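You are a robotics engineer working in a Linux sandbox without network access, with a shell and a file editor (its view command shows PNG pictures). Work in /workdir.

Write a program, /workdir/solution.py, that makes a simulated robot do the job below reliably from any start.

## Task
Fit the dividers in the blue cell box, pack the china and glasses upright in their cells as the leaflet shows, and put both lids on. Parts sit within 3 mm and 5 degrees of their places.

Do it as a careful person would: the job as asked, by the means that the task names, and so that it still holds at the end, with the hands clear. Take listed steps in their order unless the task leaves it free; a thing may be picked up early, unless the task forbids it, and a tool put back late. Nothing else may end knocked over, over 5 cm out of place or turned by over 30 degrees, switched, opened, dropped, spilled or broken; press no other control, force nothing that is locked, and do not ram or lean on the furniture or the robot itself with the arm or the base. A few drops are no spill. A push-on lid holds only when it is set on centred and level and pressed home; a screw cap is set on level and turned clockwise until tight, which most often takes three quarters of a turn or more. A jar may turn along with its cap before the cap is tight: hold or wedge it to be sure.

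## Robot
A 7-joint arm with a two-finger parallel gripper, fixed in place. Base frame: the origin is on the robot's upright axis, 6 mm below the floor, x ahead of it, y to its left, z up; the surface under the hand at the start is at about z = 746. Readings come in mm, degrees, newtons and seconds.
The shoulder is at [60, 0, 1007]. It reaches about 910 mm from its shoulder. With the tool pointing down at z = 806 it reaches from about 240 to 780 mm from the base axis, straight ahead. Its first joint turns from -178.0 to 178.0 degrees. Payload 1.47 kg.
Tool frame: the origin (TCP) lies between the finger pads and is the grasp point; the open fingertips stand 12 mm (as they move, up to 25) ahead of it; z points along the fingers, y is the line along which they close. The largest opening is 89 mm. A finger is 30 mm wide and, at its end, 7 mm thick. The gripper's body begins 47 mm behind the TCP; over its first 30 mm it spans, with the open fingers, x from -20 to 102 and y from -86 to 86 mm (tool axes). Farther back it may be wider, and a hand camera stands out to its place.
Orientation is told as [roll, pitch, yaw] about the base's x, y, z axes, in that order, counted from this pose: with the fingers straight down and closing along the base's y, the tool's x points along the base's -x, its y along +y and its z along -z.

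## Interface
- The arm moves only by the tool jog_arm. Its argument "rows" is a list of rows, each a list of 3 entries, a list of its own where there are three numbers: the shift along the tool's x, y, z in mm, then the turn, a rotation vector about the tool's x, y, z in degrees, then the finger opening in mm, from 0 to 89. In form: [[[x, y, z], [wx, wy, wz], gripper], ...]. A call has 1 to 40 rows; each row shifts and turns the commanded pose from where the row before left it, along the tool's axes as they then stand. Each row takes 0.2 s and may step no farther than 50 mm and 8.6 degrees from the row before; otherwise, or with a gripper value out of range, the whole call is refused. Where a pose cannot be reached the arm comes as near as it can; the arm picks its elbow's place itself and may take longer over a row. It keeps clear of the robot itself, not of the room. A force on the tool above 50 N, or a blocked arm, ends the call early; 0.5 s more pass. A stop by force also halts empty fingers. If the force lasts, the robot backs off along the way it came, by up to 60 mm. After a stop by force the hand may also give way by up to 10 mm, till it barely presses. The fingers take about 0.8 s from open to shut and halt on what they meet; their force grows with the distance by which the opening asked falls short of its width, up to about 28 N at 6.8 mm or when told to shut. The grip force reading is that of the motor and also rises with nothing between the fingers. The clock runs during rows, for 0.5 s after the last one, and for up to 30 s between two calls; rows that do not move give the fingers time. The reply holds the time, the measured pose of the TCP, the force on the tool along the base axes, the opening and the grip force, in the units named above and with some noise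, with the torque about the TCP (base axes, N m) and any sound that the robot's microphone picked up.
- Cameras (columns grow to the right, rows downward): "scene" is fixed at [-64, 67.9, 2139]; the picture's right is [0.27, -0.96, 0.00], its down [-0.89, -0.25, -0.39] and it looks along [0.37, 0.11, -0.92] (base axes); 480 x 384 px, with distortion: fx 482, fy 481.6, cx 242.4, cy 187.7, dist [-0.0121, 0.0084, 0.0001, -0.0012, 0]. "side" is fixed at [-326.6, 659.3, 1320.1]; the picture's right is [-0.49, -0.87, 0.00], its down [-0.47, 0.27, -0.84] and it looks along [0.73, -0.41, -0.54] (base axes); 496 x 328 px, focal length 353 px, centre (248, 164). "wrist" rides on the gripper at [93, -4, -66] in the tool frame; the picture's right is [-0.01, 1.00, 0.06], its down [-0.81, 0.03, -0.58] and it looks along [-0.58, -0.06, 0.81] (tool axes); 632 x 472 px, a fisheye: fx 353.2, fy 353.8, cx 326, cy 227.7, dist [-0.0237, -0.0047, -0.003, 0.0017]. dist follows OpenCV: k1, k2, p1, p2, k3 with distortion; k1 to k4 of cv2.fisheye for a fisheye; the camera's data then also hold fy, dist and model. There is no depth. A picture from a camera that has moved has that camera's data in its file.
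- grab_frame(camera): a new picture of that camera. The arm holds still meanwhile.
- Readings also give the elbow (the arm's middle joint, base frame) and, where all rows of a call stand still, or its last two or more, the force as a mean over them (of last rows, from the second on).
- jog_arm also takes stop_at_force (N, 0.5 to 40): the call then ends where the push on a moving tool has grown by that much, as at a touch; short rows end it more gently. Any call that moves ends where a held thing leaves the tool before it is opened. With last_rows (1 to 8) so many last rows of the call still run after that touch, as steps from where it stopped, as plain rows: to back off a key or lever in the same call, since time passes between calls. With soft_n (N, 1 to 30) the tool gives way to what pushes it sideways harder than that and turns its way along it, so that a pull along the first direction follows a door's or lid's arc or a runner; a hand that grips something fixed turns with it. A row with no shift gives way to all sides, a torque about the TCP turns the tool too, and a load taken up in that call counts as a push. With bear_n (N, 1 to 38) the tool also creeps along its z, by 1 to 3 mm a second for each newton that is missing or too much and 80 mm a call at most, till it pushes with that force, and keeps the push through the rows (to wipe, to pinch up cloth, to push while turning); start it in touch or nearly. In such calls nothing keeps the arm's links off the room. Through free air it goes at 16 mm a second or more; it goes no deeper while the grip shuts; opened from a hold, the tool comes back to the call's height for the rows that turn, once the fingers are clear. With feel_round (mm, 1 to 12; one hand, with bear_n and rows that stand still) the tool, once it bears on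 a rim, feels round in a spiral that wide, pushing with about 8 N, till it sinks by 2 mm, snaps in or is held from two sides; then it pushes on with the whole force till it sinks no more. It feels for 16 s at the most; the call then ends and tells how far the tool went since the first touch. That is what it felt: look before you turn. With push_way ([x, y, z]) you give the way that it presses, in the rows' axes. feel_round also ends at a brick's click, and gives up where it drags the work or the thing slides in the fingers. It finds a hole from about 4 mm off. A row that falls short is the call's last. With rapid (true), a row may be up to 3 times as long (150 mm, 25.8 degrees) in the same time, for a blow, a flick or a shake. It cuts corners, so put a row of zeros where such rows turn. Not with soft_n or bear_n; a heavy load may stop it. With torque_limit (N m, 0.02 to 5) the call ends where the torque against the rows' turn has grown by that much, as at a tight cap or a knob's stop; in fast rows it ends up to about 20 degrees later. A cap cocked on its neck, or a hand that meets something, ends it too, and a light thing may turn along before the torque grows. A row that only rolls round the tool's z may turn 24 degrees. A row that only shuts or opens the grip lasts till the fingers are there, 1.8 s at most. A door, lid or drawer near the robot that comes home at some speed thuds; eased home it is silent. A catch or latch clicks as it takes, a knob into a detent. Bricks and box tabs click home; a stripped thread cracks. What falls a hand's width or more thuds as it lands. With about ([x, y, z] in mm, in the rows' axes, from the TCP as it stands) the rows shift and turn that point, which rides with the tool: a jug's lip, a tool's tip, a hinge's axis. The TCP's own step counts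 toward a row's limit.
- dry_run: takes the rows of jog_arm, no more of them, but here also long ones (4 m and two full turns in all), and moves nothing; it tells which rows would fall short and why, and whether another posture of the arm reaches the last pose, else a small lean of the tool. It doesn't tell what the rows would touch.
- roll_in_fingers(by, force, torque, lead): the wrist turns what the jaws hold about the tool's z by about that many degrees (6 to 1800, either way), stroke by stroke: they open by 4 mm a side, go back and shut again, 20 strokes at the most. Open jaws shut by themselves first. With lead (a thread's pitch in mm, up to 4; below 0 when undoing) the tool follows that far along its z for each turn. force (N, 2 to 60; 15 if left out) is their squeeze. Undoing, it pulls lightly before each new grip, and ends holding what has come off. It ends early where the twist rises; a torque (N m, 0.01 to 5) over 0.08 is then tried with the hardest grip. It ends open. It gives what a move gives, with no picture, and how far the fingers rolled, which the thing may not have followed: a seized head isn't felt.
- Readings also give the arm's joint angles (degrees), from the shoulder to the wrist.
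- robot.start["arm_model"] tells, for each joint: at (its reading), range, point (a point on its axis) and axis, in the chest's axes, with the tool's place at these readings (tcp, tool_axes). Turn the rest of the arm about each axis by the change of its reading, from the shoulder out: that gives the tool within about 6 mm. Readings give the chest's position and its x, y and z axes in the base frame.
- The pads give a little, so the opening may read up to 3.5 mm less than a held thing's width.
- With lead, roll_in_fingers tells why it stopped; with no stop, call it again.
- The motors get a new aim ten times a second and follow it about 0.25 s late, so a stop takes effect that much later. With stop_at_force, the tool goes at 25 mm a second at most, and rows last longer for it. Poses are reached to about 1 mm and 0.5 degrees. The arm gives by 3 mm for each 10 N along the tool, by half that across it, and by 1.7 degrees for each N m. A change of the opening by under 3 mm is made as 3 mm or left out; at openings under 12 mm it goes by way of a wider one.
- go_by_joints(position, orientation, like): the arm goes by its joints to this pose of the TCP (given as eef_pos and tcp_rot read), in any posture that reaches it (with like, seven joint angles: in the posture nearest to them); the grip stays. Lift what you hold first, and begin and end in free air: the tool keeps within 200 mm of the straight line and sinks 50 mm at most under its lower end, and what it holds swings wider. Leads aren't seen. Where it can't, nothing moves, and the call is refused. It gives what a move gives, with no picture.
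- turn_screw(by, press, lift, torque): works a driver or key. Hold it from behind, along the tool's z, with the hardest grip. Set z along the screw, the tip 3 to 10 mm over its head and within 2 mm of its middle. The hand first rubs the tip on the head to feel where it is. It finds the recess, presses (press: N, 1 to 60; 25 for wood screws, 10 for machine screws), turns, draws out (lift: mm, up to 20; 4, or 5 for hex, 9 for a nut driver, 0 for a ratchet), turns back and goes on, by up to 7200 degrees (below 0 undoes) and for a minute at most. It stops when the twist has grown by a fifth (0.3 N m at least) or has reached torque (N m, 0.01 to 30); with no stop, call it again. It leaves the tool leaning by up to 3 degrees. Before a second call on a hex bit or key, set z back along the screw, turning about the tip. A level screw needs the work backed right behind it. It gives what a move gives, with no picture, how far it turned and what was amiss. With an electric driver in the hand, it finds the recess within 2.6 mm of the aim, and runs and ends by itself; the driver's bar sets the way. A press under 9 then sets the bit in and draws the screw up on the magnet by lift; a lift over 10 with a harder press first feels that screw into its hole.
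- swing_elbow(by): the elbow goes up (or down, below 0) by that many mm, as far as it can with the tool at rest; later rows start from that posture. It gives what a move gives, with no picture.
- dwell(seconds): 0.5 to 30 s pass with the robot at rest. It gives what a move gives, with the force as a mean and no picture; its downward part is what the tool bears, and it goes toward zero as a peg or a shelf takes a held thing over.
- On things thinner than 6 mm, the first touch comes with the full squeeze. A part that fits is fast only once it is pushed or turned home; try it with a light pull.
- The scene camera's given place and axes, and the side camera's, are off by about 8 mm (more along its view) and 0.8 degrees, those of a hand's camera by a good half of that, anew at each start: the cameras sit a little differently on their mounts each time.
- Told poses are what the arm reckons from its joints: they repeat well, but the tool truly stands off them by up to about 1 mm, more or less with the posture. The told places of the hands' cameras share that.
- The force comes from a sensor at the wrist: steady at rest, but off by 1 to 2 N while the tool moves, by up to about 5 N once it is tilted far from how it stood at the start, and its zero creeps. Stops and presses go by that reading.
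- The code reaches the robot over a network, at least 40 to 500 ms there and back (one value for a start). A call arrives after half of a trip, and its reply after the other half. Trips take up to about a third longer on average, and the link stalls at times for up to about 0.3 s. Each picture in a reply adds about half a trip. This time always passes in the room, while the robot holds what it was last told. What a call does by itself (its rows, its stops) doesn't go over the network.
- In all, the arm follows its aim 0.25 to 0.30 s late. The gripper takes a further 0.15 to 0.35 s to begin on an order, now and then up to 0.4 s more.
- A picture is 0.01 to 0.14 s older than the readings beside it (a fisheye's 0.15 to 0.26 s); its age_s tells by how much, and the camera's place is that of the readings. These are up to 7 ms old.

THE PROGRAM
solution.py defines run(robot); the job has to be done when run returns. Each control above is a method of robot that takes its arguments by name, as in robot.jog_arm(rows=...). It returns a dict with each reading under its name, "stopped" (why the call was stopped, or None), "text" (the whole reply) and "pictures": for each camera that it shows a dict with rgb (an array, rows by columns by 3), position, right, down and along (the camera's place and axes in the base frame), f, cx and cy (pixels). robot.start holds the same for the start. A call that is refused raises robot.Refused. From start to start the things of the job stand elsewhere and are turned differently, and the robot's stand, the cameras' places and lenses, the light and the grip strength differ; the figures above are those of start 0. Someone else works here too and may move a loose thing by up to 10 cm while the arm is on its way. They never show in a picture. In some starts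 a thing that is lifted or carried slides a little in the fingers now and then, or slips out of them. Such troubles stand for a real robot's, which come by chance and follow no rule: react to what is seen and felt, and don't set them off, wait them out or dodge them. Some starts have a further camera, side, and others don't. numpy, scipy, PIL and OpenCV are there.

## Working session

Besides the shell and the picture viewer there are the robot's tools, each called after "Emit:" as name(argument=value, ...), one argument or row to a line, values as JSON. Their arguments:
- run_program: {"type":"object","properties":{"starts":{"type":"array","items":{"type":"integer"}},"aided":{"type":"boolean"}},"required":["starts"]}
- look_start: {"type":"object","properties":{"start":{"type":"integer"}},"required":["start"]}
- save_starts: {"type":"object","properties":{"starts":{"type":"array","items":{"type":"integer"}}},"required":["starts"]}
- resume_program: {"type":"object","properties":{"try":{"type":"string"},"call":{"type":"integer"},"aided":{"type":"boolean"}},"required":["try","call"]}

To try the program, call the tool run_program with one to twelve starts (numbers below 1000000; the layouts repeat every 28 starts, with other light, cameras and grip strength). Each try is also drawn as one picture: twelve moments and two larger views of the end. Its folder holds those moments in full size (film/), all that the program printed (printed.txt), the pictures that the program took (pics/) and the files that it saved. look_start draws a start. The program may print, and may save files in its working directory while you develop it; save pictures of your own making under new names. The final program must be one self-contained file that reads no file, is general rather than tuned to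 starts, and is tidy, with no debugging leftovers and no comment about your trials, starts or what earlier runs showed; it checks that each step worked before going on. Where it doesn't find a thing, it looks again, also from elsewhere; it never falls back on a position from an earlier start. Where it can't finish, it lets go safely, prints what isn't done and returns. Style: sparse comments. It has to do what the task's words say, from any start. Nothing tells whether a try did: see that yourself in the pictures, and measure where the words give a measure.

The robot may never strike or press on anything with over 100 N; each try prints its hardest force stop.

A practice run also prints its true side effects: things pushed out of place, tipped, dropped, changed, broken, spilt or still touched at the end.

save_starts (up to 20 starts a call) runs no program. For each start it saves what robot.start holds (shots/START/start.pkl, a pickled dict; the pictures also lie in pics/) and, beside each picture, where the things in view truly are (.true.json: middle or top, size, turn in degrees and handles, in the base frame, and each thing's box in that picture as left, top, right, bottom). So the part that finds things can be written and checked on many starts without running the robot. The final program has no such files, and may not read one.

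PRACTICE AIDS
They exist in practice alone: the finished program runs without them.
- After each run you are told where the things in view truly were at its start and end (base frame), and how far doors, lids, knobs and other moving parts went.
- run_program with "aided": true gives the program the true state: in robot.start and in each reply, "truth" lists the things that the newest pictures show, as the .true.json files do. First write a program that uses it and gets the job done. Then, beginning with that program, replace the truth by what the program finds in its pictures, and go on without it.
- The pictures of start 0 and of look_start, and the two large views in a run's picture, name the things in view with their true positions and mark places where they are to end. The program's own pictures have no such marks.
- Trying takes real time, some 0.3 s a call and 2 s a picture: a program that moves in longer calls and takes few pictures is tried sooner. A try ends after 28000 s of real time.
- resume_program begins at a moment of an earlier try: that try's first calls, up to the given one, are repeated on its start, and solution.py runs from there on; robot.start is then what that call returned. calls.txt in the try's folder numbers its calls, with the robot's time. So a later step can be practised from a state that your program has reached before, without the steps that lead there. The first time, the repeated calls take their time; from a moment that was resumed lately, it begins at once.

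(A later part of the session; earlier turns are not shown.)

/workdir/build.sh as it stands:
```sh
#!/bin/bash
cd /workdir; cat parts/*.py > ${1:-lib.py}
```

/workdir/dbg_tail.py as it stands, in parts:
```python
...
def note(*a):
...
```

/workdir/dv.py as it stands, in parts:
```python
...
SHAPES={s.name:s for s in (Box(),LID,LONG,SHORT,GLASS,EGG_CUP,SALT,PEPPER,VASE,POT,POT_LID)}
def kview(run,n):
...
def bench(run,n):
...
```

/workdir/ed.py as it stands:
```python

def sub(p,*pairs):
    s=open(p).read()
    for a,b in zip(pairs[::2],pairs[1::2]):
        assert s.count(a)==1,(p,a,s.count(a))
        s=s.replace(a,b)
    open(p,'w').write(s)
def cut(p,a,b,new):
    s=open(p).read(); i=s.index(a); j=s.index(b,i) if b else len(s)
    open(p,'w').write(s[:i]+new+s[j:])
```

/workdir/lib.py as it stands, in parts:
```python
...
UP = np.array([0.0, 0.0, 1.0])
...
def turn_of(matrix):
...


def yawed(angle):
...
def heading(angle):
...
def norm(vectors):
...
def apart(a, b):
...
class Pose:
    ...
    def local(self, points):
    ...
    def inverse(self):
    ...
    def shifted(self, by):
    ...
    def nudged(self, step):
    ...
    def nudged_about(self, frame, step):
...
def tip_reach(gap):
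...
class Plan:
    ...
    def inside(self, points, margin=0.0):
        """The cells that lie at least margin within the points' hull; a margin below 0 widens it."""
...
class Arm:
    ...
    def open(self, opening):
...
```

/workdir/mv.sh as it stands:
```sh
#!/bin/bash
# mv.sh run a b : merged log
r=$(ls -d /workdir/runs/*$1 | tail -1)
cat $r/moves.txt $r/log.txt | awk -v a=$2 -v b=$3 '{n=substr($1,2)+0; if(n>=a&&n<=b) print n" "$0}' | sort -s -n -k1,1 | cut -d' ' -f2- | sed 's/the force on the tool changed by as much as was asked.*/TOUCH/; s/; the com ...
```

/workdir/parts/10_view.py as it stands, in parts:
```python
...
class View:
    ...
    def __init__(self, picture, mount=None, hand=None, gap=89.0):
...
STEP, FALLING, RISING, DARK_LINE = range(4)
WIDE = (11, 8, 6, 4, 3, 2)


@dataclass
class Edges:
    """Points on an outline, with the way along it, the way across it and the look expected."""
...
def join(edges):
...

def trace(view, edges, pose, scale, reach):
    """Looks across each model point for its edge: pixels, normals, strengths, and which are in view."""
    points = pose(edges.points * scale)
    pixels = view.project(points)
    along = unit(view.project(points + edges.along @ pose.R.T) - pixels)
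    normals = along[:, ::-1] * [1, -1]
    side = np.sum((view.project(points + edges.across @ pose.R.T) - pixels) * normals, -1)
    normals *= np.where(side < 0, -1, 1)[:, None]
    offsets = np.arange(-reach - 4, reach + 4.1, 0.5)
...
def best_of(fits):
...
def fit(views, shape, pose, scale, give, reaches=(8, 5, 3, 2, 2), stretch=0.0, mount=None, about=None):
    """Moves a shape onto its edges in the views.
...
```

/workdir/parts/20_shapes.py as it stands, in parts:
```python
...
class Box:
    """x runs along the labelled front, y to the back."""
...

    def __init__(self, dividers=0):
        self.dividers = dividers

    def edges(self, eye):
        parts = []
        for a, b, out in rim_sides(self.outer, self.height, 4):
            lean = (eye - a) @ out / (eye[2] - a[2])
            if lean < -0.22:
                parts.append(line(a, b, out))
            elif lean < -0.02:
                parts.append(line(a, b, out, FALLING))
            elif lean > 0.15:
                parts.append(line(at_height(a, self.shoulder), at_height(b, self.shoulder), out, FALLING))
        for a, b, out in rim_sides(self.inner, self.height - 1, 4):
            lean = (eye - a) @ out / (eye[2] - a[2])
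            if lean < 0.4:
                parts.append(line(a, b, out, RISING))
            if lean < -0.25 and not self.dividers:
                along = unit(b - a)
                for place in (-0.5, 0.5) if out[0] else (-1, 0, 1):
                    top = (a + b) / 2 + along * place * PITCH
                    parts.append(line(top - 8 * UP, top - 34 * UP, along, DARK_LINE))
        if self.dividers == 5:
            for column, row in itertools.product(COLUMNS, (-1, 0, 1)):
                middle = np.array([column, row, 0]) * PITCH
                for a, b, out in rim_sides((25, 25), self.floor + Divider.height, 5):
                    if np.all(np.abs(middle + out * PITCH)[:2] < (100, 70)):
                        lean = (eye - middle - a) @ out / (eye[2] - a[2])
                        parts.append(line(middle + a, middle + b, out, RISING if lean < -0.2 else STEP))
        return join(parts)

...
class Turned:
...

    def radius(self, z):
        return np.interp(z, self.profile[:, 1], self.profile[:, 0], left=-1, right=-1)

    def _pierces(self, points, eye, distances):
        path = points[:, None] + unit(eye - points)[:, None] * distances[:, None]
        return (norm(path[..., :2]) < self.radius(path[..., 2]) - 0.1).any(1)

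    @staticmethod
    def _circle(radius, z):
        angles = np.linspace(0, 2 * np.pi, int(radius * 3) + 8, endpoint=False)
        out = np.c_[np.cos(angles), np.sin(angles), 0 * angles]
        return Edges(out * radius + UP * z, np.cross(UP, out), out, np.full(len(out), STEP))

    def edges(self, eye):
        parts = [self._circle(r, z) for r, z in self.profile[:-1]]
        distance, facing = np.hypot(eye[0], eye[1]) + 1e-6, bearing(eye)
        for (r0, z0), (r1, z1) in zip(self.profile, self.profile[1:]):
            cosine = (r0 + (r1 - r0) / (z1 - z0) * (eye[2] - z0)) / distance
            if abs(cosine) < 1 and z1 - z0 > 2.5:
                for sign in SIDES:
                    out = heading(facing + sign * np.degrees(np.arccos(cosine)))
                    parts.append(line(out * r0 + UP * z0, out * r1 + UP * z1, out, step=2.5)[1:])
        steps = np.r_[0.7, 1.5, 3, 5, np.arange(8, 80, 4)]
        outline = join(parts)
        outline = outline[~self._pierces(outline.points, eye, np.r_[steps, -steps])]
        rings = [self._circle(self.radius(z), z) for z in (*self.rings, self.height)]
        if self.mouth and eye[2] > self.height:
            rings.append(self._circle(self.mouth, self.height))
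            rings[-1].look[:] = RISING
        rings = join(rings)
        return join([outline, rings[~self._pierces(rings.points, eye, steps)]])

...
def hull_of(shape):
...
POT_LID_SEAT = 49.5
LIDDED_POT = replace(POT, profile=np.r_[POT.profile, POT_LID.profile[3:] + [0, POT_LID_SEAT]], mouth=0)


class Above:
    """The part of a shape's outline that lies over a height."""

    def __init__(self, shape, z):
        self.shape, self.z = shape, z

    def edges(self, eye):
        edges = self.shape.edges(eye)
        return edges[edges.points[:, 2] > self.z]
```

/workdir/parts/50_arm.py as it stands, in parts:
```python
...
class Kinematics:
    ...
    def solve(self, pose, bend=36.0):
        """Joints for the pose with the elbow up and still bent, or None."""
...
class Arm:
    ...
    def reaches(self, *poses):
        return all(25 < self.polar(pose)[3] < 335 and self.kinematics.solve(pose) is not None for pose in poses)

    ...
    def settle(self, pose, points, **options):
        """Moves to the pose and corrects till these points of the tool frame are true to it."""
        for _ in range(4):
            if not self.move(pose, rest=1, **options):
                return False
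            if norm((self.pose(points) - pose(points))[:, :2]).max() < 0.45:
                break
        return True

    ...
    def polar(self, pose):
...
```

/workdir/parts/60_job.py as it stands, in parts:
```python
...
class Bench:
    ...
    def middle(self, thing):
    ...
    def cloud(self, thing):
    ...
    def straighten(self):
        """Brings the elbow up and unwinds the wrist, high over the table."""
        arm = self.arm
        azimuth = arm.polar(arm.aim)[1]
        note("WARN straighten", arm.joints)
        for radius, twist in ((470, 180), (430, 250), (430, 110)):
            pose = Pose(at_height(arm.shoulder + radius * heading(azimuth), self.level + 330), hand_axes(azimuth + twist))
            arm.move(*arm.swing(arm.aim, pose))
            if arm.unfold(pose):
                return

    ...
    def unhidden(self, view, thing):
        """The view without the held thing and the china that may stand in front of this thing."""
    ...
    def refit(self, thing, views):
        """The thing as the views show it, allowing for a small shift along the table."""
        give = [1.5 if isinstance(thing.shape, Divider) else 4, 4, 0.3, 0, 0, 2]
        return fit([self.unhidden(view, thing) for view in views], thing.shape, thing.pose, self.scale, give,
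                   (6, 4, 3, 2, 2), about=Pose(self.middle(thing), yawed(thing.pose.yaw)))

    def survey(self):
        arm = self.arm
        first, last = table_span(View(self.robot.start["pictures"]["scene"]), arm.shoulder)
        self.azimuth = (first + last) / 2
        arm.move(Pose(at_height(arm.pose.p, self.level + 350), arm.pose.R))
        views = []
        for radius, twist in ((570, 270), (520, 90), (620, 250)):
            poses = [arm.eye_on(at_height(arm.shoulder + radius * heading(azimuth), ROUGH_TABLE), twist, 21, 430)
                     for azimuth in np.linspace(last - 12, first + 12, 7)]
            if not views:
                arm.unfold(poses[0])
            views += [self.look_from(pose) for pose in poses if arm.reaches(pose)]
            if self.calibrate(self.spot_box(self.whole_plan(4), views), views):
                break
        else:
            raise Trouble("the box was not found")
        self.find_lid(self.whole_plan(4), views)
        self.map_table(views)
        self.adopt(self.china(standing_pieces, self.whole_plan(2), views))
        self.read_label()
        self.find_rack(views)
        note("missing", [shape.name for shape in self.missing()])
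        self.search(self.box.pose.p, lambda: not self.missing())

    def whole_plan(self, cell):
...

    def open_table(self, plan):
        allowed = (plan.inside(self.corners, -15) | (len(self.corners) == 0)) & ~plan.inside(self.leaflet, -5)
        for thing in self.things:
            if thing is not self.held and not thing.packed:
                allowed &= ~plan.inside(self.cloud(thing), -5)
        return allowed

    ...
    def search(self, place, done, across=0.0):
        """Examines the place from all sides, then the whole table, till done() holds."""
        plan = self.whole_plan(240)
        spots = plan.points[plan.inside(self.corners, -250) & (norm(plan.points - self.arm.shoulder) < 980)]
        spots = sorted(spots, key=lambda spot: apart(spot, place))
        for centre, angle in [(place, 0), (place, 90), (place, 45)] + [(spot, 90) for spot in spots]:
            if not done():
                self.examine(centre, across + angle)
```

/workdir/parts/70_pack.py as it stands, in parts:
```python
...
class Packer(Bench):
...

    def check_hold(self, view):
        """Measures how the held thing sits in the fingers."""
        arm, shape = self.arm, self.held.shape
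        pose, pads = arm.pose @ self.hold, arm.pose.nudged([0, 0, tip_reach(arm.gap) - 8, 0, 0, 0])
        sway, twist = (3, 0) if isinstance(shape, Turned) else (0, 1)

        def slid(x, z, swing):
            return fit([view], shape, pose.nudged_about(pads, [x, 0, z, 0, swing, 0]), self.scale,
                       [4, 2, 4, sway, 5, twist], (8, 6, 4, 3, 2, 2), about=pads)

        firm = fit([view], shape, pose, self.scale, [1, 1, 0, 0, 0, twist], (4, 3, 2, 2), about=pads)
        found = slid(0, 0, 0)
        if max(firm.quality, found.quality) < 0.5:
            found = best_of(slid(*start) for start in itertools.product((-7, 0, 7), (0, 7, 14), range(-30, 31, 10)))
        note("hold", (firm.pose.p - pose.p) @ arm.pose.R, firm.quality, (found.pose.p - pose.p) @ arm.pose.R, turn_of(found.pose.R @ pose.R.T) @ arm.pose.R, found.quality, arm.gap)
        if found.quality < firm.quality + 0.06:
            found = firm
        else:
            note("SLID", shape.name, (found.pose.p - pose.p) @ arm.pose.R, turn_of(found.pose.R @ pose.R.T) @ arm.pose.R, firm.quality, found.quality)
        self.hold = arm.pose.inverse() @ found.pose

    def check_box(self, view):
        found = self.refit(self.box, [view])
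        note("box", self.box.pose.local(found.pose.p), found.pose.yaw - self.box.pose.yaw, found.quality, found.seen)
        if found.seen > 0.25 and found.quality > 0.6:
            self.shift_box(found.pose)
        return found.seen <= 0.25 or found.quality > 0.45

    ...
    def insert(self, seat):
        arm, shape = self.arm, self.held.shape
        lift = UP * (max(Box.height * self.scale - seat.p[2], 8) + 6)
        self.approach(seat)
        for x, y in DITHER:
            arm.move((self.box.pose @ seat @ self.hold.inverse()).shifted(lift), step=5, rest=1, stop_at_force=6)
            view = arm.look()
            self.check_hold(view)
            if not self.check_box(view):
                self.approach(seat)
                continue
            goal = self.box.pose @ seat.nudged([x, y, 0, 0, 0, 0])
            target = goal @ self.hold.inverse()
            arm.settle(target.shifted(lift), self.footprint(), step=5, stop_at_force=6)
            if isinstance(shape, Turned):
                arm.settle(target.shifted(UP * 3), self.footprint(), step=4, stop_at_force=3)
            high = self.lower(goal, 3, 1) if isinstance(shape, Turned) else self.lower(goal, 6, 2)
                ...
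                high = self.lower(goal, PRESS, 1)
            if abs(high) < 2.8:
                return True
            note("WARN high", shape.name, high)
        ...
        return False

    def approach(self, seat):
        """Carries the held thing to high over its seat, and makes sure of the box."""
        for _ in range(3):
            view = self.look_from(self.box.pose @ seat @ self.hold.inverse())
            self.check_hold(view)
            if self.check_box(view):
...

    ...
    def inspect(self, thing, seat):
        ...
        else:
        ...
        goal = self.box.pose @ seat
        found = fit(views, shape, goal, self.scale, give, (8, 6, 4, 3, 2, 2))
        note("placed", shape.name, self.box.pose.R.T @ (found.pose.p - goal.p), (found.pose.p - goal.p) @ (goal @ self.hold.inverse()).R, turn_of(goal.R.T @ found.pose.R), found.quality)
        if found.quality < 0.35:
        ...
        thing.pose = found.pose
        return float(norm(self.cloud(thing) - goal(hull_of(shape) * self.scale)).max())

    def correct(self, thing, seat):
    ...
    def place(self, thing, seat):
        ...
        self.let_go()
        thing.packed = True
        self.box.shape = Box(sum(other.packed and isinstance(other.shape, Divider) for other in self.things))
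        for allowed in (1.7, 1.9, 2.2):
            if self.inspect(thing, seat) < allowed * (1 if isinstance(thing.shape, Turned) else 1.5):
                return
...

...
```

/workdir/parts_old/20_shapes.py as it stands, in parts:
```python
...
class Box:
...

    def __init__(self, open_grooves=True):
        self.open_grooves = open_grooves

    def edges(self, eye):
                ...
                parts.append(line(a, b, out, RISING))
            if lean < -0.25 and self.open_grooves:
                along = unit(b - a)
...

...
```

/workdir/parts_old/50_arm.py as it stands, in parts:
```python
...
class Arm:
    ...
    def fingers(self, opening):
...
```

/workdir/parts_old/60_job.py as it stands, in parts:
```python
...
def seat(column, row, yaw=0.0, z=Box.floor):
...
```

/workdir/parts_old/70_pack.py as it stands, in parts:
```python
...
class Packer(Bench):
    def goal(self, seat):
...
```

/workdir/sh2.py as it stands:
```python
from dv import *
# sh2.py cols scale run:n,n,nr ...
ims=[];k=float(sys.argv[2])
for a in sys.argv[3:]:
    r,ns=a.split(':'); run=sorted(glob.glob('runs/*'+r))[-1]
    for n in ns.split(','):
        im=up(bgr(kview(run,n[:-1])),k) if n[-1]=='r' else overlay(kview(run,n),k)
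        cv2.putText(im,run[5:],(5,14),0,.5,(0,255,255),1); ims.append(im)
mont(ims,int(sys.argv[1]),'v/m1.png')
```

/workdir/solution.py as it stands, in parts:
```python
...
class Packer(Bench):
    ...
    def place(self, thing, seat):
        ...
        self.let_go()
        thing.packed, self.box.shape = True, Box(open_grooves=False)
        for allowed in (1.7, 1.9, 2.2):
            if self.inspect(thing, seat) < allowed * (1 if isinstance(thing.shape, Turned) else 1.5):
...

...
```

```bash
cd /workdir && python3 - <<'E'
from ed import *
p='parts/20_shapes.py'
cut(p,'        if self.dividers == 5:','        return join(parts)','')
sub(p,'''    def __init__(self, dividers=0):
        self.dividers = dividers
''','''    def __init__(self, open_grooves=True):
        self.open_grooves = open_grooves
''','and not self.dividers:','and self.open_grooves:')
cut(p,'LIDDED_POT =','\n\nclass Above','')
p='parts/70_pack.py'
sub(p,'''        thing.packed = True
        self.box.shape = Box(sum(other.packed and isinstance(other.shape, Divider) for other in self.things))
''','''        thing.packed, self.box.shape = True, Box(open_grooves=False)
''')
cut(p,'    def check_hold(','    def check_box(','''    def check_hold(self, view):
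        """Measures how the held thing sits in the fingers. A divider, seen edge on, shows only its level shift."""
        arm, shape = self.arm, self.held.shape
        pose, pads = arm.pose @ self.hold, arm.pose.nudged([0, 0, tip_reach(arm.gap) - 8, 0, 0, 0])
        sway, twist = (3, 0) if isinstance(shape, Turned) else (0, 1)

        def slid(x, z, swing):
            return fit([view], shape, pose.nudged_about(pads, [x, 0, z, 0, swing, 0]), self.scale,
                       [4, 2, 4, sway, 5, twist], (8, 6, 4, 3, 2, 2), about=pads)

        found = fit([view], shape, pose, self.scale, [2, 1, 0, 0, 0, twist], (8, 5, 3, 2, 2), about=pads)
        note("hold", (found.pose.p - pose.p) @ arm.pose.R, found.quality, arm.gap)
        if not isinstance(shape, Divider):
            free = slid(0, 0, 0)
            if max(found.quality, free.quality) < 0.5:
                free = best_of(slid(*start) for start in itertools.product((-7, 0, 7), (0, 7, 14), range(-30, 31, 10)))
            if free.quality > found.quality + 0.08:
                big = norm(free.pose.p - pose.p) > 2 or norm(turn_of(free.pose.R @ pose.R.T)) > 2
                note("SLID" if big else "slid", shape.name, (free.pose.p - pose.p) @ arm.pose.R, turn_of(free.pose.R @ pose.R.T) @ arm.pose.R, found.quality, free.quality)
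                found = free
        self.hold = arm.pose.inverse() @ found.pose

''')
sub(p,'''            if abs(high) < 2.8:
''','''            if abs(high) < (7 if isinstance(shape, Divider) else 4):
''',
'''        return float(norm(self.cloud(thing) - goal(hull_of(shape) * self.scale)).max())
''','''        off = self.cloud(thing) - goal(hull_of(shape) * self.scale)
        return norm(off).max() if isinstance(shape, Turned) else off[:, 2].max()
''','''< allowed * (1 if isinstance(thing.shape, Turned) else 1.5):''','< allowed:',
'''        found = fit(views, shape, goal, self.scale, give, (8, 6, 4, 3, 2, 2))
        note("placed"''','''        found = best_of(fit(views, shape, goal.nudged([*shift, 0, 0, 0]), self.scale, give, (8, 6, 4, 3, 2, 2))
                        for shift in AROUND + [(0, 0, 6)])
        note("placed"''')
sub('parts/10_view.py','WIDE = (11, 8, 6, 4, 3, 2)\n','WIDE = (11, 8, 6, 4, 3, 2)\nAROUND = [(0, 0, 0), (3, 0, 0), (-3, 0, 0), (0, 3, 0), (0, -3, 0)]\n')
sub('parts/50_arm.py','''        return all(25 < self.polar(pose)[3] < 335 and self.kinematics.solve(pose) is not None for pose in poses)''',
'''        return all(apart(pose.p, self.shoulder) > 240 and 25 < self.polar(pose)[3] < 335
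                   and self.kinematics.solve(pose) is not None for pose in poses)''','for _ in range(4):\n            if not self.move','for _ in range(3):\n            if not self.move','.max() < 0.45','.max() < 0.6')
sub('parts/60_job.py','note("WARN straighten"','note("straighten"','''        spots = plan.points[plan.inside(self.corners, -250) & (norm(plan.points - self.arm.shoulder) < 980)]
        spots = sorted(spots, key=lambda spot: apart(spot, place))
''','''        spots = [self.arm.shoulder + radius * heading(self.azimuth + angle)
                 for radius in (470, 680) for angle in range(-60, 61, 20)]
        spots = sorted((spot for spot in spots if self.on_table(spot)), key=lambda spot: apart(spot, place))
''','''        plan = self.whole_plan(240)
''','','''    def open_table(''','''    def on_table(self, point):
        return cv2.pointPolygonTest(self.corners[:, :2].astype(np.float32), point[:2].tolist(), False) > 0

    def open_table(''')
cut('parts/60_job.py','        return fit([self.unhidden(view, thing)','    def survey','''        views, frame = [self.unhidden(view, thing) for view in views], Pose(self.middle(thing), yawed(thing.pose.yaw))
        fits = []
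        for shift in AROUND:
            fits.append(fit(views, thing.shape, thing.pose.shifted(shift), self.scale, give, (6, 4, 3, 2, 2), about=frame))
            if fits[-1].quality > 0.7:
                break
        return best_of(fits)

''')
E
./mk.sh
```

```text
(no output)
```

Emit:
run_program(
  starts=[30,33],
)

```text
start 30: the program ran to its end; ended at 1352 s after 834 calls; force stops 0; side effects: none; picture: runs/014_start30/film.png
truly, at the start (base frame, mm): long divider middle [745.0, 113.0, 763.0], turned 152.0 degrees; long divider middle [720.0, 67.0, 763.0], turned 152.0 degrees; short divider middle [733.0, 90.0, 763.0], turned 152.0 degrees; short divider middle [708.0, 44.0, 763.0], turned 152.0 degrees; short divider middle [696.0, 21.0, 763.0], turned 152.0 degrees; cordial glass middle [473.0, 161.0, 774.0], turned -109.0 degrees; cordial glass middle [85.0, 569.0, 774.0], turned 81.0 degrees; cordial glass middle [322.0, 602.0, 774.0], turned -19.0 degrees; cordial glass middle [344.0, 494.0, 774.0], turned 92.0 degrees; egg cup middle [593.0, 494.0, 767.0], turned -50.0 degrees; egg cup middle [149.0, 379.0, 767.0], turned 41.0 degrees; egg cup middle [359.0, 405.0, 767.0], turned 11.0 degrees; egg cup middle [134.0, 631.0, 767.0], turned -19.0 degrees; salt shaker middle [315.0, 284.0, 772.0], turned -19.0 degrees; pepper shaker middle [394.0, 572.0, 772.0], turned -168.0 degrees; posy vase middle [177.0, 571.0, 775.0], turned -171.0 degrees
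truly, at the end (base frame, mm): long divider middle [544.0, 369.0, 762.0], turned 149.0 degrees; long divider middle [515.0, 321.0, 762.0], turned 149.0 degrees; short divider middle [529.0, 344.0, 762.0], turned -121.0 degrees; short divider middle [481.0, 373.0, 762.0], turned -121.0 degrees; short divider middle [577.0, 316.0, 762.0], turned -121.0 degrees; cordial glass middle [631.0, 349.0, 779.0], turned -135.0 degrees; cordial glass middle [487.0, 437.0, 779.0], turned 40.0 degrees; cordial glass middle [584.0, 379.0, 779.0], turned -84.0 degrees; cordial glass middle [535.0, 408.0, 779.0], turned 21.0 degrees; egg cup middle [603.0, 303.0, 772.0], turned -88.0 degrees; egg cup middle [554.0, 330.0, 772.0], turned 23.0 degrees; egg cup middle [507.0, 360.0, 772.0], turned 23.0 degrees; egg cup middle [456.0, 388.0, 772.0], turned -44.0 degrees; salt shaker middle [429.0, 342.0, 777.0], turned -8.0 degrees; pepper shaker middle [476.0, 312.0, 777.0], turned -172.0 degrees; posy vase middle [525.0, 282.0, 780.0], turned 140.0 degrees
The vase may be more than 3 mm off its place.
Stopped: the box lid does not go into its place
Not packed: box lid
#438 SLID egg cup [-0.2 -0.2 4.3] [-0.1 0.3 -0.0] 0.38 0.91
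#477 SLID salt shaker [-1.6 -1.3 0.1] [0.6 -0.7 -0.0] 0.66 0.76
#486 WARN correct salt shaker [1.0 -2.9 0.0]
#501 WARN correct salt shaker [-1.0 4.5 6.0]
#534 SLID pepper shaker [2.9 0.2 -2.6] [0.1 -2.1 0.0] 0.45 0.63
#537 WARN high pepper shaker 7.12
#540 SLID pepper shaker [-4.7 0.6 5.5] [-0.5 -0.4 0.0] 0.38 0.74
#553 WARN correct pepper shaker [-0.2 -0.3 6.0]
#600 WARN correct vase [-0.4 -0.5 6.0]
#616 WARN correct vase [-1.9 -1.1 6.0]
#633 WARN correct vase [-2.1 -2.0 6.0]
#689 SLID pot lid [-1.8 -0.2 -1.2] [0.3 -7.3 0.0] 0.54 0.71
#705 WARN correct pot lid [1.6 -0.9 6.0]
#720 WARN correct pot lid [1.6 -1.2 6.0]
#746 SLID box lid [0.2 2.2 -0.5] [0.0 -0.9 -3.3] 0.49 0.58
#754 SLID box lid [1.1 -2.7 11.6] [0.4 -5.6 4.1] 0.45 0.61
#756 WARN high box lid 26.37
#759 SLID box lid [-2.6 -2.0 -2.0] [0.1 -6.0 1.7] 0.12 0.60
#763 WARN high box lid 22.69
#770 WARN high box lid 20.13
#773 SLID box lid [0.1 -1.7 -1.8] [0.0 -1.5 0.5] 0.47 0.60
#777 WARN high box lid 21.80
#783 WARN high box lid 20.12
#790 WARN high box lid 19.07
#797 WARN high box lid 22.96
#803 WARN high box lid 26.63
#806 SLID box lid [1.0 -0.1 2.2] [-0.0 -1.0 0.5] 0.46 0.55
#810 WARN high box lid 24.52
#815 WARN high box lid 24.12
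#820 WARN high box lid 24.47

start 33: the program ran to its end; ended at 1176 s after 756 calls; force stops 0; side effects: none; picture: runs/014_start33/film.png
truly, at the start (base frame, mm): long divider middle [552.0, 151.0, 759.0], turned 138.0 degrees; long divider middle [518.0, 114.0, 759.0], turned 138.0 degrees; short divider middle [535.0, 132.0, 759.0], turned 138.0 degrees; short divider middle [502.0, 95.0, 759.0], turned 138.0 degrees; short divider middle [459.0, 69.0, 753.0], turned 126.0 degrees; cordial glass middle [181.0, 448.0, 769.0], turned -58.0 degrees; cordial glass middle [113.0, 511.0, 769.0], turned 163.0 degrees; cordial glass middle [70.0, 634.0, 769.0], turned 20.0 degrees; cordial glass middle [160.0, 383.0, 769.0], turned 157.0 degrees; egg cup middle [269.0, 552.0, 763.0], turned 8.0 degrees; egg cup middle [32.0, 760.0, 763.0], turned 93.0 degrees; egg cup middle [301.0, 267.0, 763.0], turned -116.0 degrees; egg cup middle [303.0, 602.0, 763.0], turned -53.0 degrees; salt shaker middle [-83.0, 617.0, 767.0], turned -17.0 degrees; pepper shaker middle [-21.0, 533.0, 767.0], turned 38.0 degrees; posy vase middle [218.0, 710.0, 770.0], turned -104.0 degrees
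truly, at the end (base frame, mm): long divider middle [405.0, 418.0, 758.0], turned -50.0 degrees; long divider middle [364.0, 383.0, 758.0], turned 130.0 degrees; short divider middle [384.0, 400.0, 758.0], turned -140.0 degrees; short divider middle [419.0, 359.0, 758.0], turned -140.0 degrees; short divider middle [349.0, 442.0, 758.0], turned -140.0 degrees; cordial glass middle [408.0, 457.0, 774.0], turned -38.0 degrees; cordial glass middle [443.0, 415.0, 774.0], turned 178.0 degrees; cordial glass middle [477.0, 374.0, 774.0], turned 22.0 degrees; cordial glass middle [374.0, 498.0, 774.0], turned 132.0 degrees; egg cup middle [331.0, 462.0, 767.0], turned -25.0 degrees; egg cup middle [436.0, 338.0, 767.0], turned 134.0 degrees; egg cup middle [402.0, 380.0, 767.0], turned -124.0 degrees; egg cup middle [367.0, 422.0, 767.0], turned -75.0 degrees; salt shaker middle [291.0, 428.0, 772.0], turned -69.0 degrees; pepper shaker middle [324.0, 387.0, 772.0], turned -18.0 degrees; posy vase middle [360.0, 347.0, 775.0], turned -130.0 degrees
The salt shaker may be more than 3 mm off its place.
The pepper shaker may be more than 3 mm off its place.
The vase may be more than 3 mm off its place.
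#428 SLID egg cup [0.9 0.9 2.6] [-0.6 3.1 0.0] 0.33 0.54
#461 SLID salt shaker [-0.2 0.1 3.6] [0.3 0.2 0.0] 0.50 0.80
#478 WARN correct salt shaker [-0.8 0.5 6.0]
#493 WARN correct salt shaker [-0.5 -1.0 6.0]
#508 WARN correct salt shaker [-1.1 -0.6 6.0]
#549 WARN correct pepper shaker [-0.6 0.4 6.0]
#562 WARN correct pepper shaker [-1.0 0.6 6.0]
#577 WARN correct pepper shaker [-0.6 -0.3 6.0]
#619 WARN correct vase [-0.7 1.2 6.0]
#634 WARN correct vase [0.4 1.4 6.0]
#650 WARN correct vase [1.2 1.7 6.0]
```

```bash
cd /workdir && grep -h "placed\|closed" runs/014_start30/log.txt | cut -c1-110; ./mv.sh 014_start30 735 760 150;  ./mv.sh 014_start33 728 760 150 | grep -v " t="; python3 sh2.py 3 1 014_start30:486,553,600,705,746,754
```

```text
#65 closed 4.10 4.16 [-0.0 -0.5 50.7] [0.0 0.0 50.4] [0.4 0.0 -0.1]
#86 placed long divider [0.4 -0.5 0.2] [0.4 0.5 -0.2] [-0.0 0.0 0.0] 0.84
#95 closed 4.10 4.16 [0.1 0.0 50.2] [0.0 0.0 50.4] [0.8 -0.0 0.0]
#118 placed long divider [0.3 -0.7 0.2] [0.3 0.7 -0.2] [-0.0 0.1 0.1] 0.84
#128 closed 4.10 4.16 [0.2 -0.3 50.3] [0.0 0.0 50.4] [0.5 -0.5 -0.2]
#151 placed short divider [0.1 -0.9 0.5] [-0.9 0.1 -0.5] [-0.0 0.1 0.1] 0.84
#160 closed 4.10 4.16 [0.1 -0.2 50.3] [0.0 0.0 50.4] [0.6 -0.6 -0.1]
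#181 placed short divider [0.3 -1.2 0.2] [-1.2 0.3 -0.2] [-0.0 0.1 -0.0] 0.86
#192 closed 4.10 4.16 [-0.2 0.1 51.2] [0.0 0.0 50.4] [0.5 -0.2 -0.2]
#215 placed short divider [-0.1 -0.8 -0.0] [-0.8 -0.1 0.0] [0.0 -0.0 -0.1] 0.86
#224 closed 37.10 37.86 [0.4 -0.3 83.2] [0.0 0.0 82.5] [0.5 -0.5 -0.1]
#248 placed glass [0.6 0.4 0.1] [0.5 0.6 -0.1] [0.0 0.0 0.0] 0.93
#257 closed 36.40 37.86 [0.4 0.1 82.9] [0.0 0.0 82.5] [0.5 -0.5 -0.5]
#279 placed glass [0.2 0.0 0.1] [0.2 0.1 -0.1] [0.0 0.0 0.0] 0.94
#290 closed 37.70 37.86 [0.3 0.0 82.6] [0.0 0.0 82.5] [0.3 -0.6 -0.3]
#309 placed glass [0.6 -0.0 0.1] [0.5 0.3 -0.1] [0.0 0.0 0.0] 0.96
#318 closed 37.70 37.86 [-0.3 -0.0 83.2] [0.0 0.0 82.5] [0.3 -0.4 -0.5]
#336 placed glass [0.7 -0.0 0.1] [0.6 0.4 -0.1] [0.0 0.0 0.0] 0.95
#347 closed 40.80 42.43 [-0.5 -0.1 71.8] [0.0 0.0 72.2] [0.6 -0.5 -0.2]
#367 placed egg cup [-0.4 -0.9 -0.1] [-0.9 -0.5 0.1] [0.0 0.0 0.0] 0.95
#377 closed 41.50 42.43 [-0.0 -0.4 72.2] [0.0 0.0 72.2] [0.7 -0.7 -0.2]
#398 placed egg cup [0.3 -0.9 -0.1] [-0.9 0.3 0.1] [0.0 0.0 0.0] 0.94
#407 closed 41.10 42.43 [0.3 0.3 71.7] [0.0 0.0 72.2] [0.7 -0.7 -0.2]
#425 placed egg cup [0.0 -1.2 -0.1] [-1.2 0.1 0.1] [0.0 0.0 0.0] 0.95
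#436 closed 41.50 42.43 [-7.7 0.2 72.4] [-8.7 -0.0 71.6] [0.3 -0.8 -0.1]
#457 placed egg cup [-0.6 0.2 -0.0] [-0.4 -0.5 -0.0] [0.0 0.0 0.0] 0.92
#468 closed 30.90 30.96 [0.0 -0.1 75.6] [0.0 0.0 75.8] [0.5 -0.8 -0.2]
#486 placed salt shaker [2.9 1.0 0.0] [1.1 2.9 0.1] [0.0 0.0 0.0] 0.69
#501 placed salt shaker [-4.5 -1.0 6.0] [-1.0 -4.2 -6.1] [0.0 0.0 0.0] 0.70
#515 placed salt shaker [0.1 0.2 0.0] [0.2 0.1 0.0] [0.0 0.0 0.0] 0.69
#525 closed 30.90 30.96 [0.8 0.2 76.5] [0.0 0.0 75.8] [0.6 -0.7 -0.3]
#553 placed pepper shaker [0.3 -0.3 6.0] [0.0 0.2 -6.0] [0.0 0.0 0.0] 0.73
#568 placed pepper shaker [-0.1 -1.1 0.0] [-1.1 0.0 -0.0] [0.0 0.0 0.0] 0.71
#579 closed 24.10 25.79 [0.3 0.3 84.2] [0.0 0.0 84.3] [0.5 -0.5 -0.1]
#600 placed vase [-0.1 -0.6 6.0] [-0.5 0.2 -6.0] [0.0 0.0 0.0] 0.72
#616 placed vase [-1.1 -1.9 6.0] [-2.2 0.0 -6.0] [0.0 0.0 0.0] 0.72
#633 placed vase [-0.8 -2.8 6.0] [-2.7 0.7 -6.0] [0.0 0.0 0.0] 0.66
#648 placed vase [-0.2 -1.5 6.0] [-1.3 0.6 -6.0] [0.0 0.0 0.0] 0.71
#657 closed 42.20 42.02 [-0.6 0.2 71.8] [0.0 0.0 71.2] [0.7 -0.3 -0.5]
#675 placed pot [0.1 0.2 0.1] [0.2 0.1 -0.1] [0.0 0.0 0.0] 0.97
#684 closed 15.00 14.51 [-0.3 0.0 38.8] [0.0 0.0 39.2] [0.7 -0.3 -0.4]
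#705 placed pot lid [0.9 1.6 6.0] [2.6 -0.1 -5.7] [0.0 0.0 0.0] 0.65
#720 placed pot lid [1.2 1.6 6.0] [2.8 0.2 -5.7] [0.0 0.0 0.0] 0.63
#735 placed pot lid [0.5 1.6 0.0] [1.6 -0.4 0.2] [0.0 0.0 0.0] 0.59
#744 closed 17.70 15.81 [-46.7 13.1 87.1] [-47.0 15.6 85.8] [0.9 -0.2 0.0]
#735 box [-0.1 -0.1 -0.0] -0.02 0.87 0.61
#735 placed pot lid [0.5 1.6 0.0] [1.6 -0.4 0.2] [0.0 0.0 0.0] 0.59
#735 grip box lid 68.00 [805.8 17.7 833.4 130.1 -9.9 32.5 -2.9]
#736 t=1222.4 [827.9,246.2,874.0] [-12.3,31.9,141.5] F=[0.5,-0.2,-0.6] T=[0.01,0.02,-0.01] gap=88.7 gf=0.1 q=[31,62,-19,51,-7,42,65.0]  
#737 t=1223.5 [828,245.4,873.8] [-12,31.9,141.4] F=[0.4,-0.8,-0.8] T=[0.07,0,0.04] gap=88.7 gf=0.1 q=[31,62,-20,51,-7,43,65.0]  
#738 sight box lid [834.1 242.5 734.6] [0.1 -0.8 -0.0] 0.10 0.96 0.67
#739 t=1225.5 [827.4,244.6,874.6] [-12.1,31.9,141.4] F=[0.5,-0.2,-0.5] T=[0.01,0.03,0.0] gap=28.9 gf=0.1 q=[31,62,-19,52,-7,42,65.0]  
#740 t=1228.0 [827.1,244.9,833.1] [-12,31.9,141.5] F=[0.8,-0.3,-0.5] T=[0.03,0.06,0.0] gap=28.9 gf=0.0 q=[31,65,-20,52,-8,39,67.0]  
#741 sight box lid [834.0 242.8 734.8] [-0.1 0.3 0.2] 0.01 0.95 0.70
#742 t=1229.5 [827.1,245,833.6] [-12,31.9,141.4] F=[0.6,-0.2,-0.5] T=[0.01,0.04,0.0] gap=28.9 gf=0.1 q=[31,65,-20,52,-8,39,67.0]  
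#743 t=1231.4 [827.2,244.8,834.1] [-11.8,31.9,141.7] F=[0.9,-0.2,0.0] T=[-0.03,0.35,0.06] gap=17.7 gf=26.1 q=[31,65,-20,52,-8,39,66.0]  
#744 closed 17.70 15.81 [-46.7 13.1 87.1] [-47.0 15.6 85.8] [0.9 -0.2 0.0]
#745 t=1237.1 [826.7,245.1,943.9] [-12,31.8,141.4] F=[1.1,0.1,-2.4] T=[-0.01,0.1,-0.05] gap=17.7 gf=25.9 q=[30,59,-19,45,-7,51,62.0]  
#746 hold [0.1 2.2 -0.0] 0.49 17.70
#746 SLID box lid [0.2 2.2 -0.5] [0.0 -0.9 -3.3] 0.49 0.58
#747 t=1238.4 [826.9,244.6,947.1] [-12,31.8,141.4] F=[0.6,-0.3,-2.0] T=[0.02,0.07,-0.01] gap=17.7 gf=25.6 q=[30,59,-19,45,-7,52,62.0]  
#748 t=1241.5 [518.7,338.4,941.5] [-13.7,32.2,143.4] F=[0.7,-0.1,-2.2] T=[0.01,0.06,-0.01] gap=17.7 gf=26.0 q=[74,11,-31,118,-38,38,104.0]  
#749 t=1242.4 [519.9,339.3,943.7] [-13.7,32.2,143.4] F=[0.6,-0.3,-2.6] T=[0.02,0.02,0.01] gap=17.7 gf=26.2 q=[74,11,-31,117,-38,38,104.0]  
#750 hold [-0.1 -0.5 0.0] 0.56 17.70
#750 box [0.0 0.0 0.0] 0.00 0.00 0.00
#751 t=1244.3 [520,340.1,942.4] [-14.1,32.1,143.7] F=[0.6,-0.1,-2.8] T=[-0.02,0.02,-0.02] gap=16.0 gf=25.7 q=[74,11,-31,118,-38,38,104.0]  
#752 t=1245.2 [520.5,339.8,944.4] [-14.1,32.1,143.1] F=[0.5,-0.3,-2.7] T=[-0.01,0,-0.01] gap=16.0 gf=26.0 q=[74,11,-31,118,-38,38,104.0]  
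#753 t=1248.4 [519.8,340.2,895.5] [-13.2,32,144.0] F=[0.3,0.1,-0.8] T=[-0.14,-0.04,0.0] gap=16.7 gf=26.0 q=[72,16,-31,119,-39,32,107.0] row 13: TOUCH
#754 hold [-0.9 -2.3 0.0] 0.45 16.70
#754 SLID box lid [1.1 -2.7 11.6] [0.4 -5.6 4.1] 0.45 0.61
#754 box [0.0 0.0 0.0] 0.00 0.00 0.00
#755 t=1250.8 [514.9,341.4,896.3] [-12.4,34.9,145.0] F=[0.6,-0.5,-0.7] T=[-0.36,-0.16,-0.03] gap=16.3 gf=25.2 q=[74,16,-32,120,-43,34,110.0] row 3: TO
#756 t=1252.5 [514.5,342.7,893.4] [-12.5,35,145.2] F=[0,0.1,-1.4] T=[-0.13,-0.02,-0.06] gap=16.3 gf=25.9 q=[74,17,-32,120,-44,33,111.0] row 5: TOUCH
#756 lowered 6 [10.6 -5.6 26.4] [0.0 0.1 -1.4] True
#756 WARN high box lid 26.37
#757 t=1253.6 [515.7,341.8,897.8] [-12.7,34.9,145.1] F=[0.5,-0.1,-2.6] T=[0,0,0.0] gap=16.3 gf=26.0 q=[74,16,-32,120,-44,34,110.0]  
#758 t=1255.1 [504.8,348.2,895.9] [-11.2,38.1,147.2] F=[1.9,-0.5,1.2] T=[-0.15,0.25,0.05] gap=16.3 gf=26.2 q=[77,17,-32,120,-48,36,114.0]  
#759 hold [0.2 0.1 -0.0] 0.12 16.30
#759 SLID box lid [-2.6 -2.0 -2.0] [0.1 -6.0 1.7] 0.12 0.60
#759 box [0.0 0.0 0.0] 0.00 0.00 0.00
#760 t=1257.5 [495.7,350,888.6] [-10.4,44.7,147.8] F=[-1.6,-2.2,-2.4] T=[-0.2,0.2,-0.07] gap=16.3 gf=25.7 q=[81,18,-33,120,-56,40,122.0]  
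#730 sight box lid [760.4 318.4 732.8] [1.0 0.3 0.8] 0.06 0.92 0.67
#733 closed 15.20 15.24 [-44.6 0.9 82.1] [-43.9 -0.0 82.5] [0.1 -0.7 -1.3]
#735 hold [0.0 0.1 -0.0] 0.95 15.20
#738 hold [0.2 0.4 -0.0] 0.97 15.20
#738 box [0.0 -0.0 0.0] 0.00 0.00 0.00
#742 hold [0.1 0.0 0.0] 0.97 15.20
#742 box [0.0 -0.0 0.0] 0.00 0.00 0.00
#744 lowered 6 [0.1 0.6 1.0] [1.2 -0.7 -1.1] True
#745 lowered 16.00 [0.5 0.5 0.6] [1.1 -1.1 -0.7] True
#754 box [0.0 -0.0 0.0] 0.00 0.00 0.00
#754 placed box lid [0.1 -0.5 1.1] [0.5 -0.5 -0.9] [-0.0 0.3 0.1] 0.69
```

View /workdir/v/m1.png

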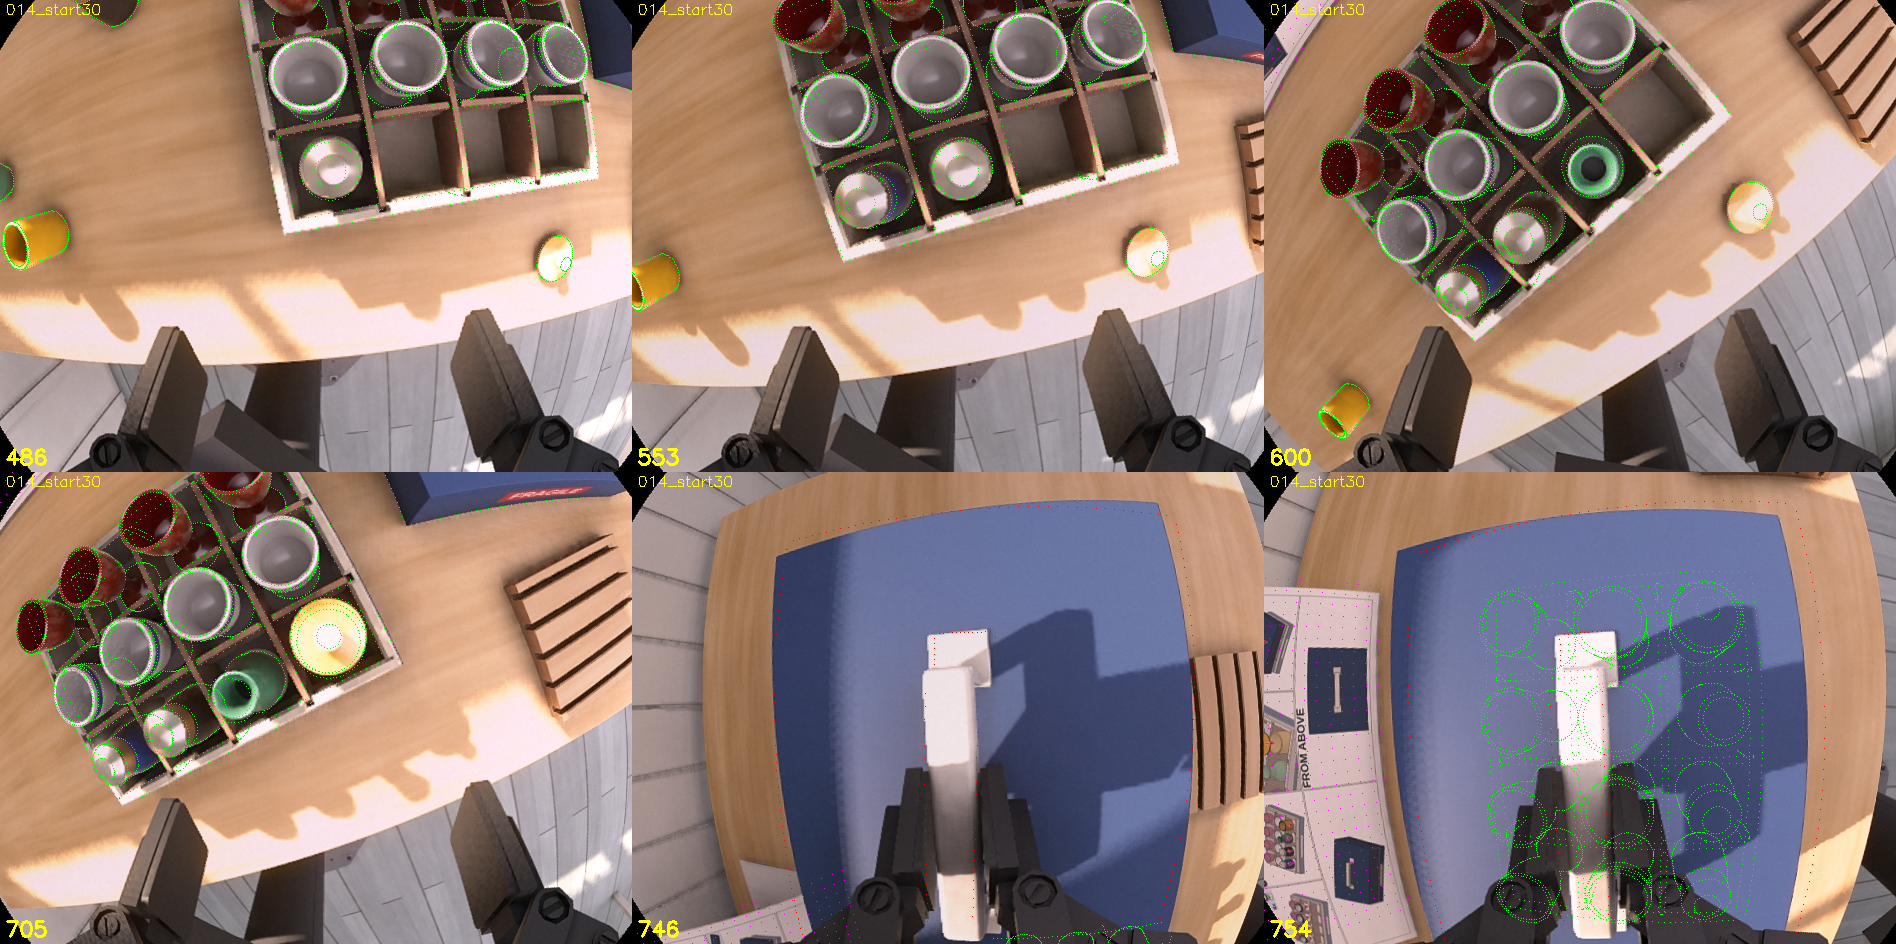

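```bash
cd /workdir && python3 - <<'E'
from ed import *
p='parts/20_shapes.py'
cut(p,'class Above:',None,'''class Crown:
    """The circle that bounds a piece's lit top when it is seen from over its cell."""

    def __init__(self, shape):
        upper = shape.profile[shape.profile[:, 1] > shape.height - 16]
        self.rim = circle(*upper[np.argmax(upper[:, 0])])

    def edges(self, eye):
        return self.rim


''')
cut(p,'    @staticmethod\n    def _circle','    def edges(self, eye):\n        parts = [self._circle','')
s=open(p).read().replace('self._circle(','circle('); open(p,'w').write(s)
sub('parts/10_view.py','def trace(','''def circle(radius, z):
    angles = np.linspace(0, 2 * np.pi, int(radius * 3) + 8, endpoint=False)
    out = np.c_[np.cos(angles), np.sin(angles), 0 * angles]
    return Edges(out * radius + UP * z, np.cross(UP, out), out, np.full(len(out), STEP))


def trace(''')
E
./build.sh; cat > t28.py <<'E'
from dv import *
for run in sys.argv[1:]:
    for l in open(run+'/log.txt'):
        w=l.split()
        if w[1]!='placed': continue
        sh=SHAPES[l.split('placed ')[1].split(' [')[0]]
        if not isinstance(sh,Turned): continue
        n=int(w[0][1:]); b=bench(run,n); v=kview(run,n); seat=b.todo[0][1]; goal=b.box.pose@Pose(seat.p*b.scale,seat.R)
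        F=sorted((fit([v],Crown(sh),goal.shifted(s),b.scale,[4,4,0,0,0,0],(8,6,4,3,2,2)) for s in AROUND),key=lambda f:-f.quality)
        f=F[0]; alt=[g.quality for g in F if apart(g.pose.p,f.pose.p)>0.7]
        g=fit([v],Crown(sh),f.pose,b.scale,[4,4,10,0,0,0],(3,2,2))
        print(n,sh.name,goal.local(f.pose.p)[:2],round(f.quality,2),'alt',np.round(alt[:1],2),'z',round(goal.local(g.pose.p)[2],1),round(g.quality,2),'| was',l.split('[')[1].split(']')[0])
E
python3 t28.py runs/014_start30 runs/014_start33; grep -h "lowered 3" runs/014_start3?/log.txt | awk '{printf "%s ",$6}'
```

```text
248 glass [0.23 0.57] 0.95 alt [] z 0.9 0.96 | was 0.6 0.4 0.1
279 glass [0.96 0.09] 0.97 alt [] z 0.7 0.98 | was 0.2 0.0 0.1
309 glass [0.65 0.02] 0.97 alt [] z 0.5 0.98 | was 0.6 -0.0 0.1
336 glass [0.37 0.21] 0.97 alt [] z 0.6 0.97 | was 0.7 -0.0 0.1
367 egg cup [-0.52 -0.58] 0.95 alt [] z -0.7 0.97 | was -0.4 -0.9 -0.1
398 egg cup [ 0.41 -0.08] 0.98 alt [] z -0.4 0.98 | was 0.3 -0.9 -0.1
425 egg cup [-0.18 -0.88] 0.97 alt [] z -0.6 0.98 | was 0.0 -1.2 -0.1
457 egg cup [-0.51  0.31] 0.96 alt [] z -0.6 0.97 | was -0.6 0.2 -0.0
486 salt shaker [2.98 1.24] 0.72 alt [0.55] z 2.0 0.76 | was 2.9 1.0 0.0
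501 salt shaker [-5.19 -1.33] 0.74 alt [0.51] z 2.0 0.76 | was -4.5 -1.0 6.0
515 salt shaker [-0.29 -0.09] 0.66 alt [0.65] z 3.5 0.75 | was 0.1 0.2 0.0
553 pepper shaker [-1.13 -0.53] 0.74 alt [] z 3.1 0.82 | was 0.3 -0.3 6.0
568 pepper shaker [-0.83 -0.71] 0.7 alt [] z 1.1 0.76 | was -0.1 -1.1 0.0
600 vase [0.18 0.06] 0.94 alt [] z -0.1 0.94 | was -0.1 -0.6 6.0
616 vase [-1.04 -2.78] 0.87 alt [0.56] z -0.1 0.87 | was -1.1 -1.9 6.0
633 vase [-0.91 -1.68] 0.85 alt [0.47] z -0.3 0.86 | was -0.8 -2.8 6.0
648 vase [ 0.03 -1.22] 0.9 alt [0.39] z -0.9 0.9 | was -0.2 -1.5 6.0
675 pot [0.44 0.42] 0.96 alt [] z 1.1 0.99 | was 0.1 0.2 0.1
705 pot lid [1.26 2.72] 0.75 alt [0.74] z 3.2 0.98 | was 0.9 1.6 6.0
720 pot lid [1.6  2.26] 0.75 alt [0.74] z 3.0 0.98 | was 1.2 1.6 6.0
735 pot lid [1.42 1.49] 0.77 alt [] z 2.9 0.97 | was 0.5 1.6 0.0
242 glass [-0.25  0.53] 0.97 alt [] z 0.9 0.98 | was -0.5 0.6 0.1
273 glass [-0.84 -0.07] 0.93 alt [] z 1.8 0.98 | was -0.9 -0.3 0.1
300 glass [0.05 0.28] 0.94 alt [] z 1.6 0.98 | was -0.2 0.6 0.1
331 glass [-0.12  0.08] 0.96 alt [] z 1.0 0.98 | was -0.3 -0.1 0.1
360 egg cup [-0.07 -0.61] 0.97 alt [] z 0.4 0.97 | was 0.1 -0.8 0.0
387 egg cup [0.5  0.31] 0.98 alt [] z -0.0 0.98 | was 0.6 -0.1 -0.0
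417 egg cup [0.77 0.01] 0.97 alt [] z -0.5 0.98 | was 0.7 0.1 -0.1
450 egg cup [-0.12 -0.49] 0.96 alt [] z -0.3 0.96 | was -0.1 -0.5 -0.1
478 salt shaker [0.38 1.06] 0.53 alt [0.51] z 3.6 0.61 | was -0.9 -0.2 6.0
493 salt shaker [ 0.86 -1.43] 0.6 alt [0.47] z 2.6 0.67 | was 0.4 -1.1 6.0
508 salt shaker [ 0.63 -1.18] 0.48 alt [0.44] z 3.1 0.52 | was -0.3 -1.2 6.0
521 salt shaker [1.21 0.49] 0.52 alt [0.43] z 0.4 0.53 | was -0.2 -0.4 6.0
549 pepper shaker [-1.15 -0.79] 0.51 alt [0.47] z 6.5 0.73 | was -0.8 -0.2 6.0
562 pepper shaker [-0.71 -1.01] 0.52 alt [0.5] z 5.0 0.59 | was -1.1 -0.3 6.0
577 pepper shaker [-0.31 -0.99] 0.55 alt [0.49] z 3.3 0.61 | was -0.3 -0.6 6.0
590 pepper shaker [-0.7 -1.4] 0.59 alt [] z 5.6 0.7 | was -0.7 -0.7 6.0
619 vase [-1.19 -0.09] 0.9 alt [0.53] z 3.2 0.99 | was -1.3 -0.4 6.0
634 vase [-0.67  0.87] 0.88 alt [0.52] z 3.3 0.99 | was -1.3 0.7 6.0
650 vase [-1.   1.1] 0.97 alt [0.5] z 1.6 0.99 | was -1.3 1.6 6.0
665 vase [-0.93  1.46] 0.94 alt [0.51] z 2.4 0.99 | was -1.1 1.4 6.0
692 pot [-0.69  0.8 ] 0.98 alt [] z 0.4 0.99 | was -0.5 0.9 0.1
724 pot lid [-0.86  2.11] 0.97 alt [0.29] z 1.0 0.99 | was -0.4 1.3 0.1
-0.0] 0.1] -0.2] -0.1] 0.9] 0.9] 0.9] 0.8] 0.8] -0.3] 6.3] 7.1] 1.5] 5.4] 1.0] 5.9] 5.4] 6.5] 0.4] 1.3] 6.0] 6.0] 11.7] 0.2] 0.5] 0.2] 0.2] 1.3] 1.4] 0.3] 1.2] 1.6] 6.0] 5.9] 5.6] 1.0] 6.6] 6.2] 7.0] 0.3] 6.0] 6.0] 5.6] -0.6] 0.1] 
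```

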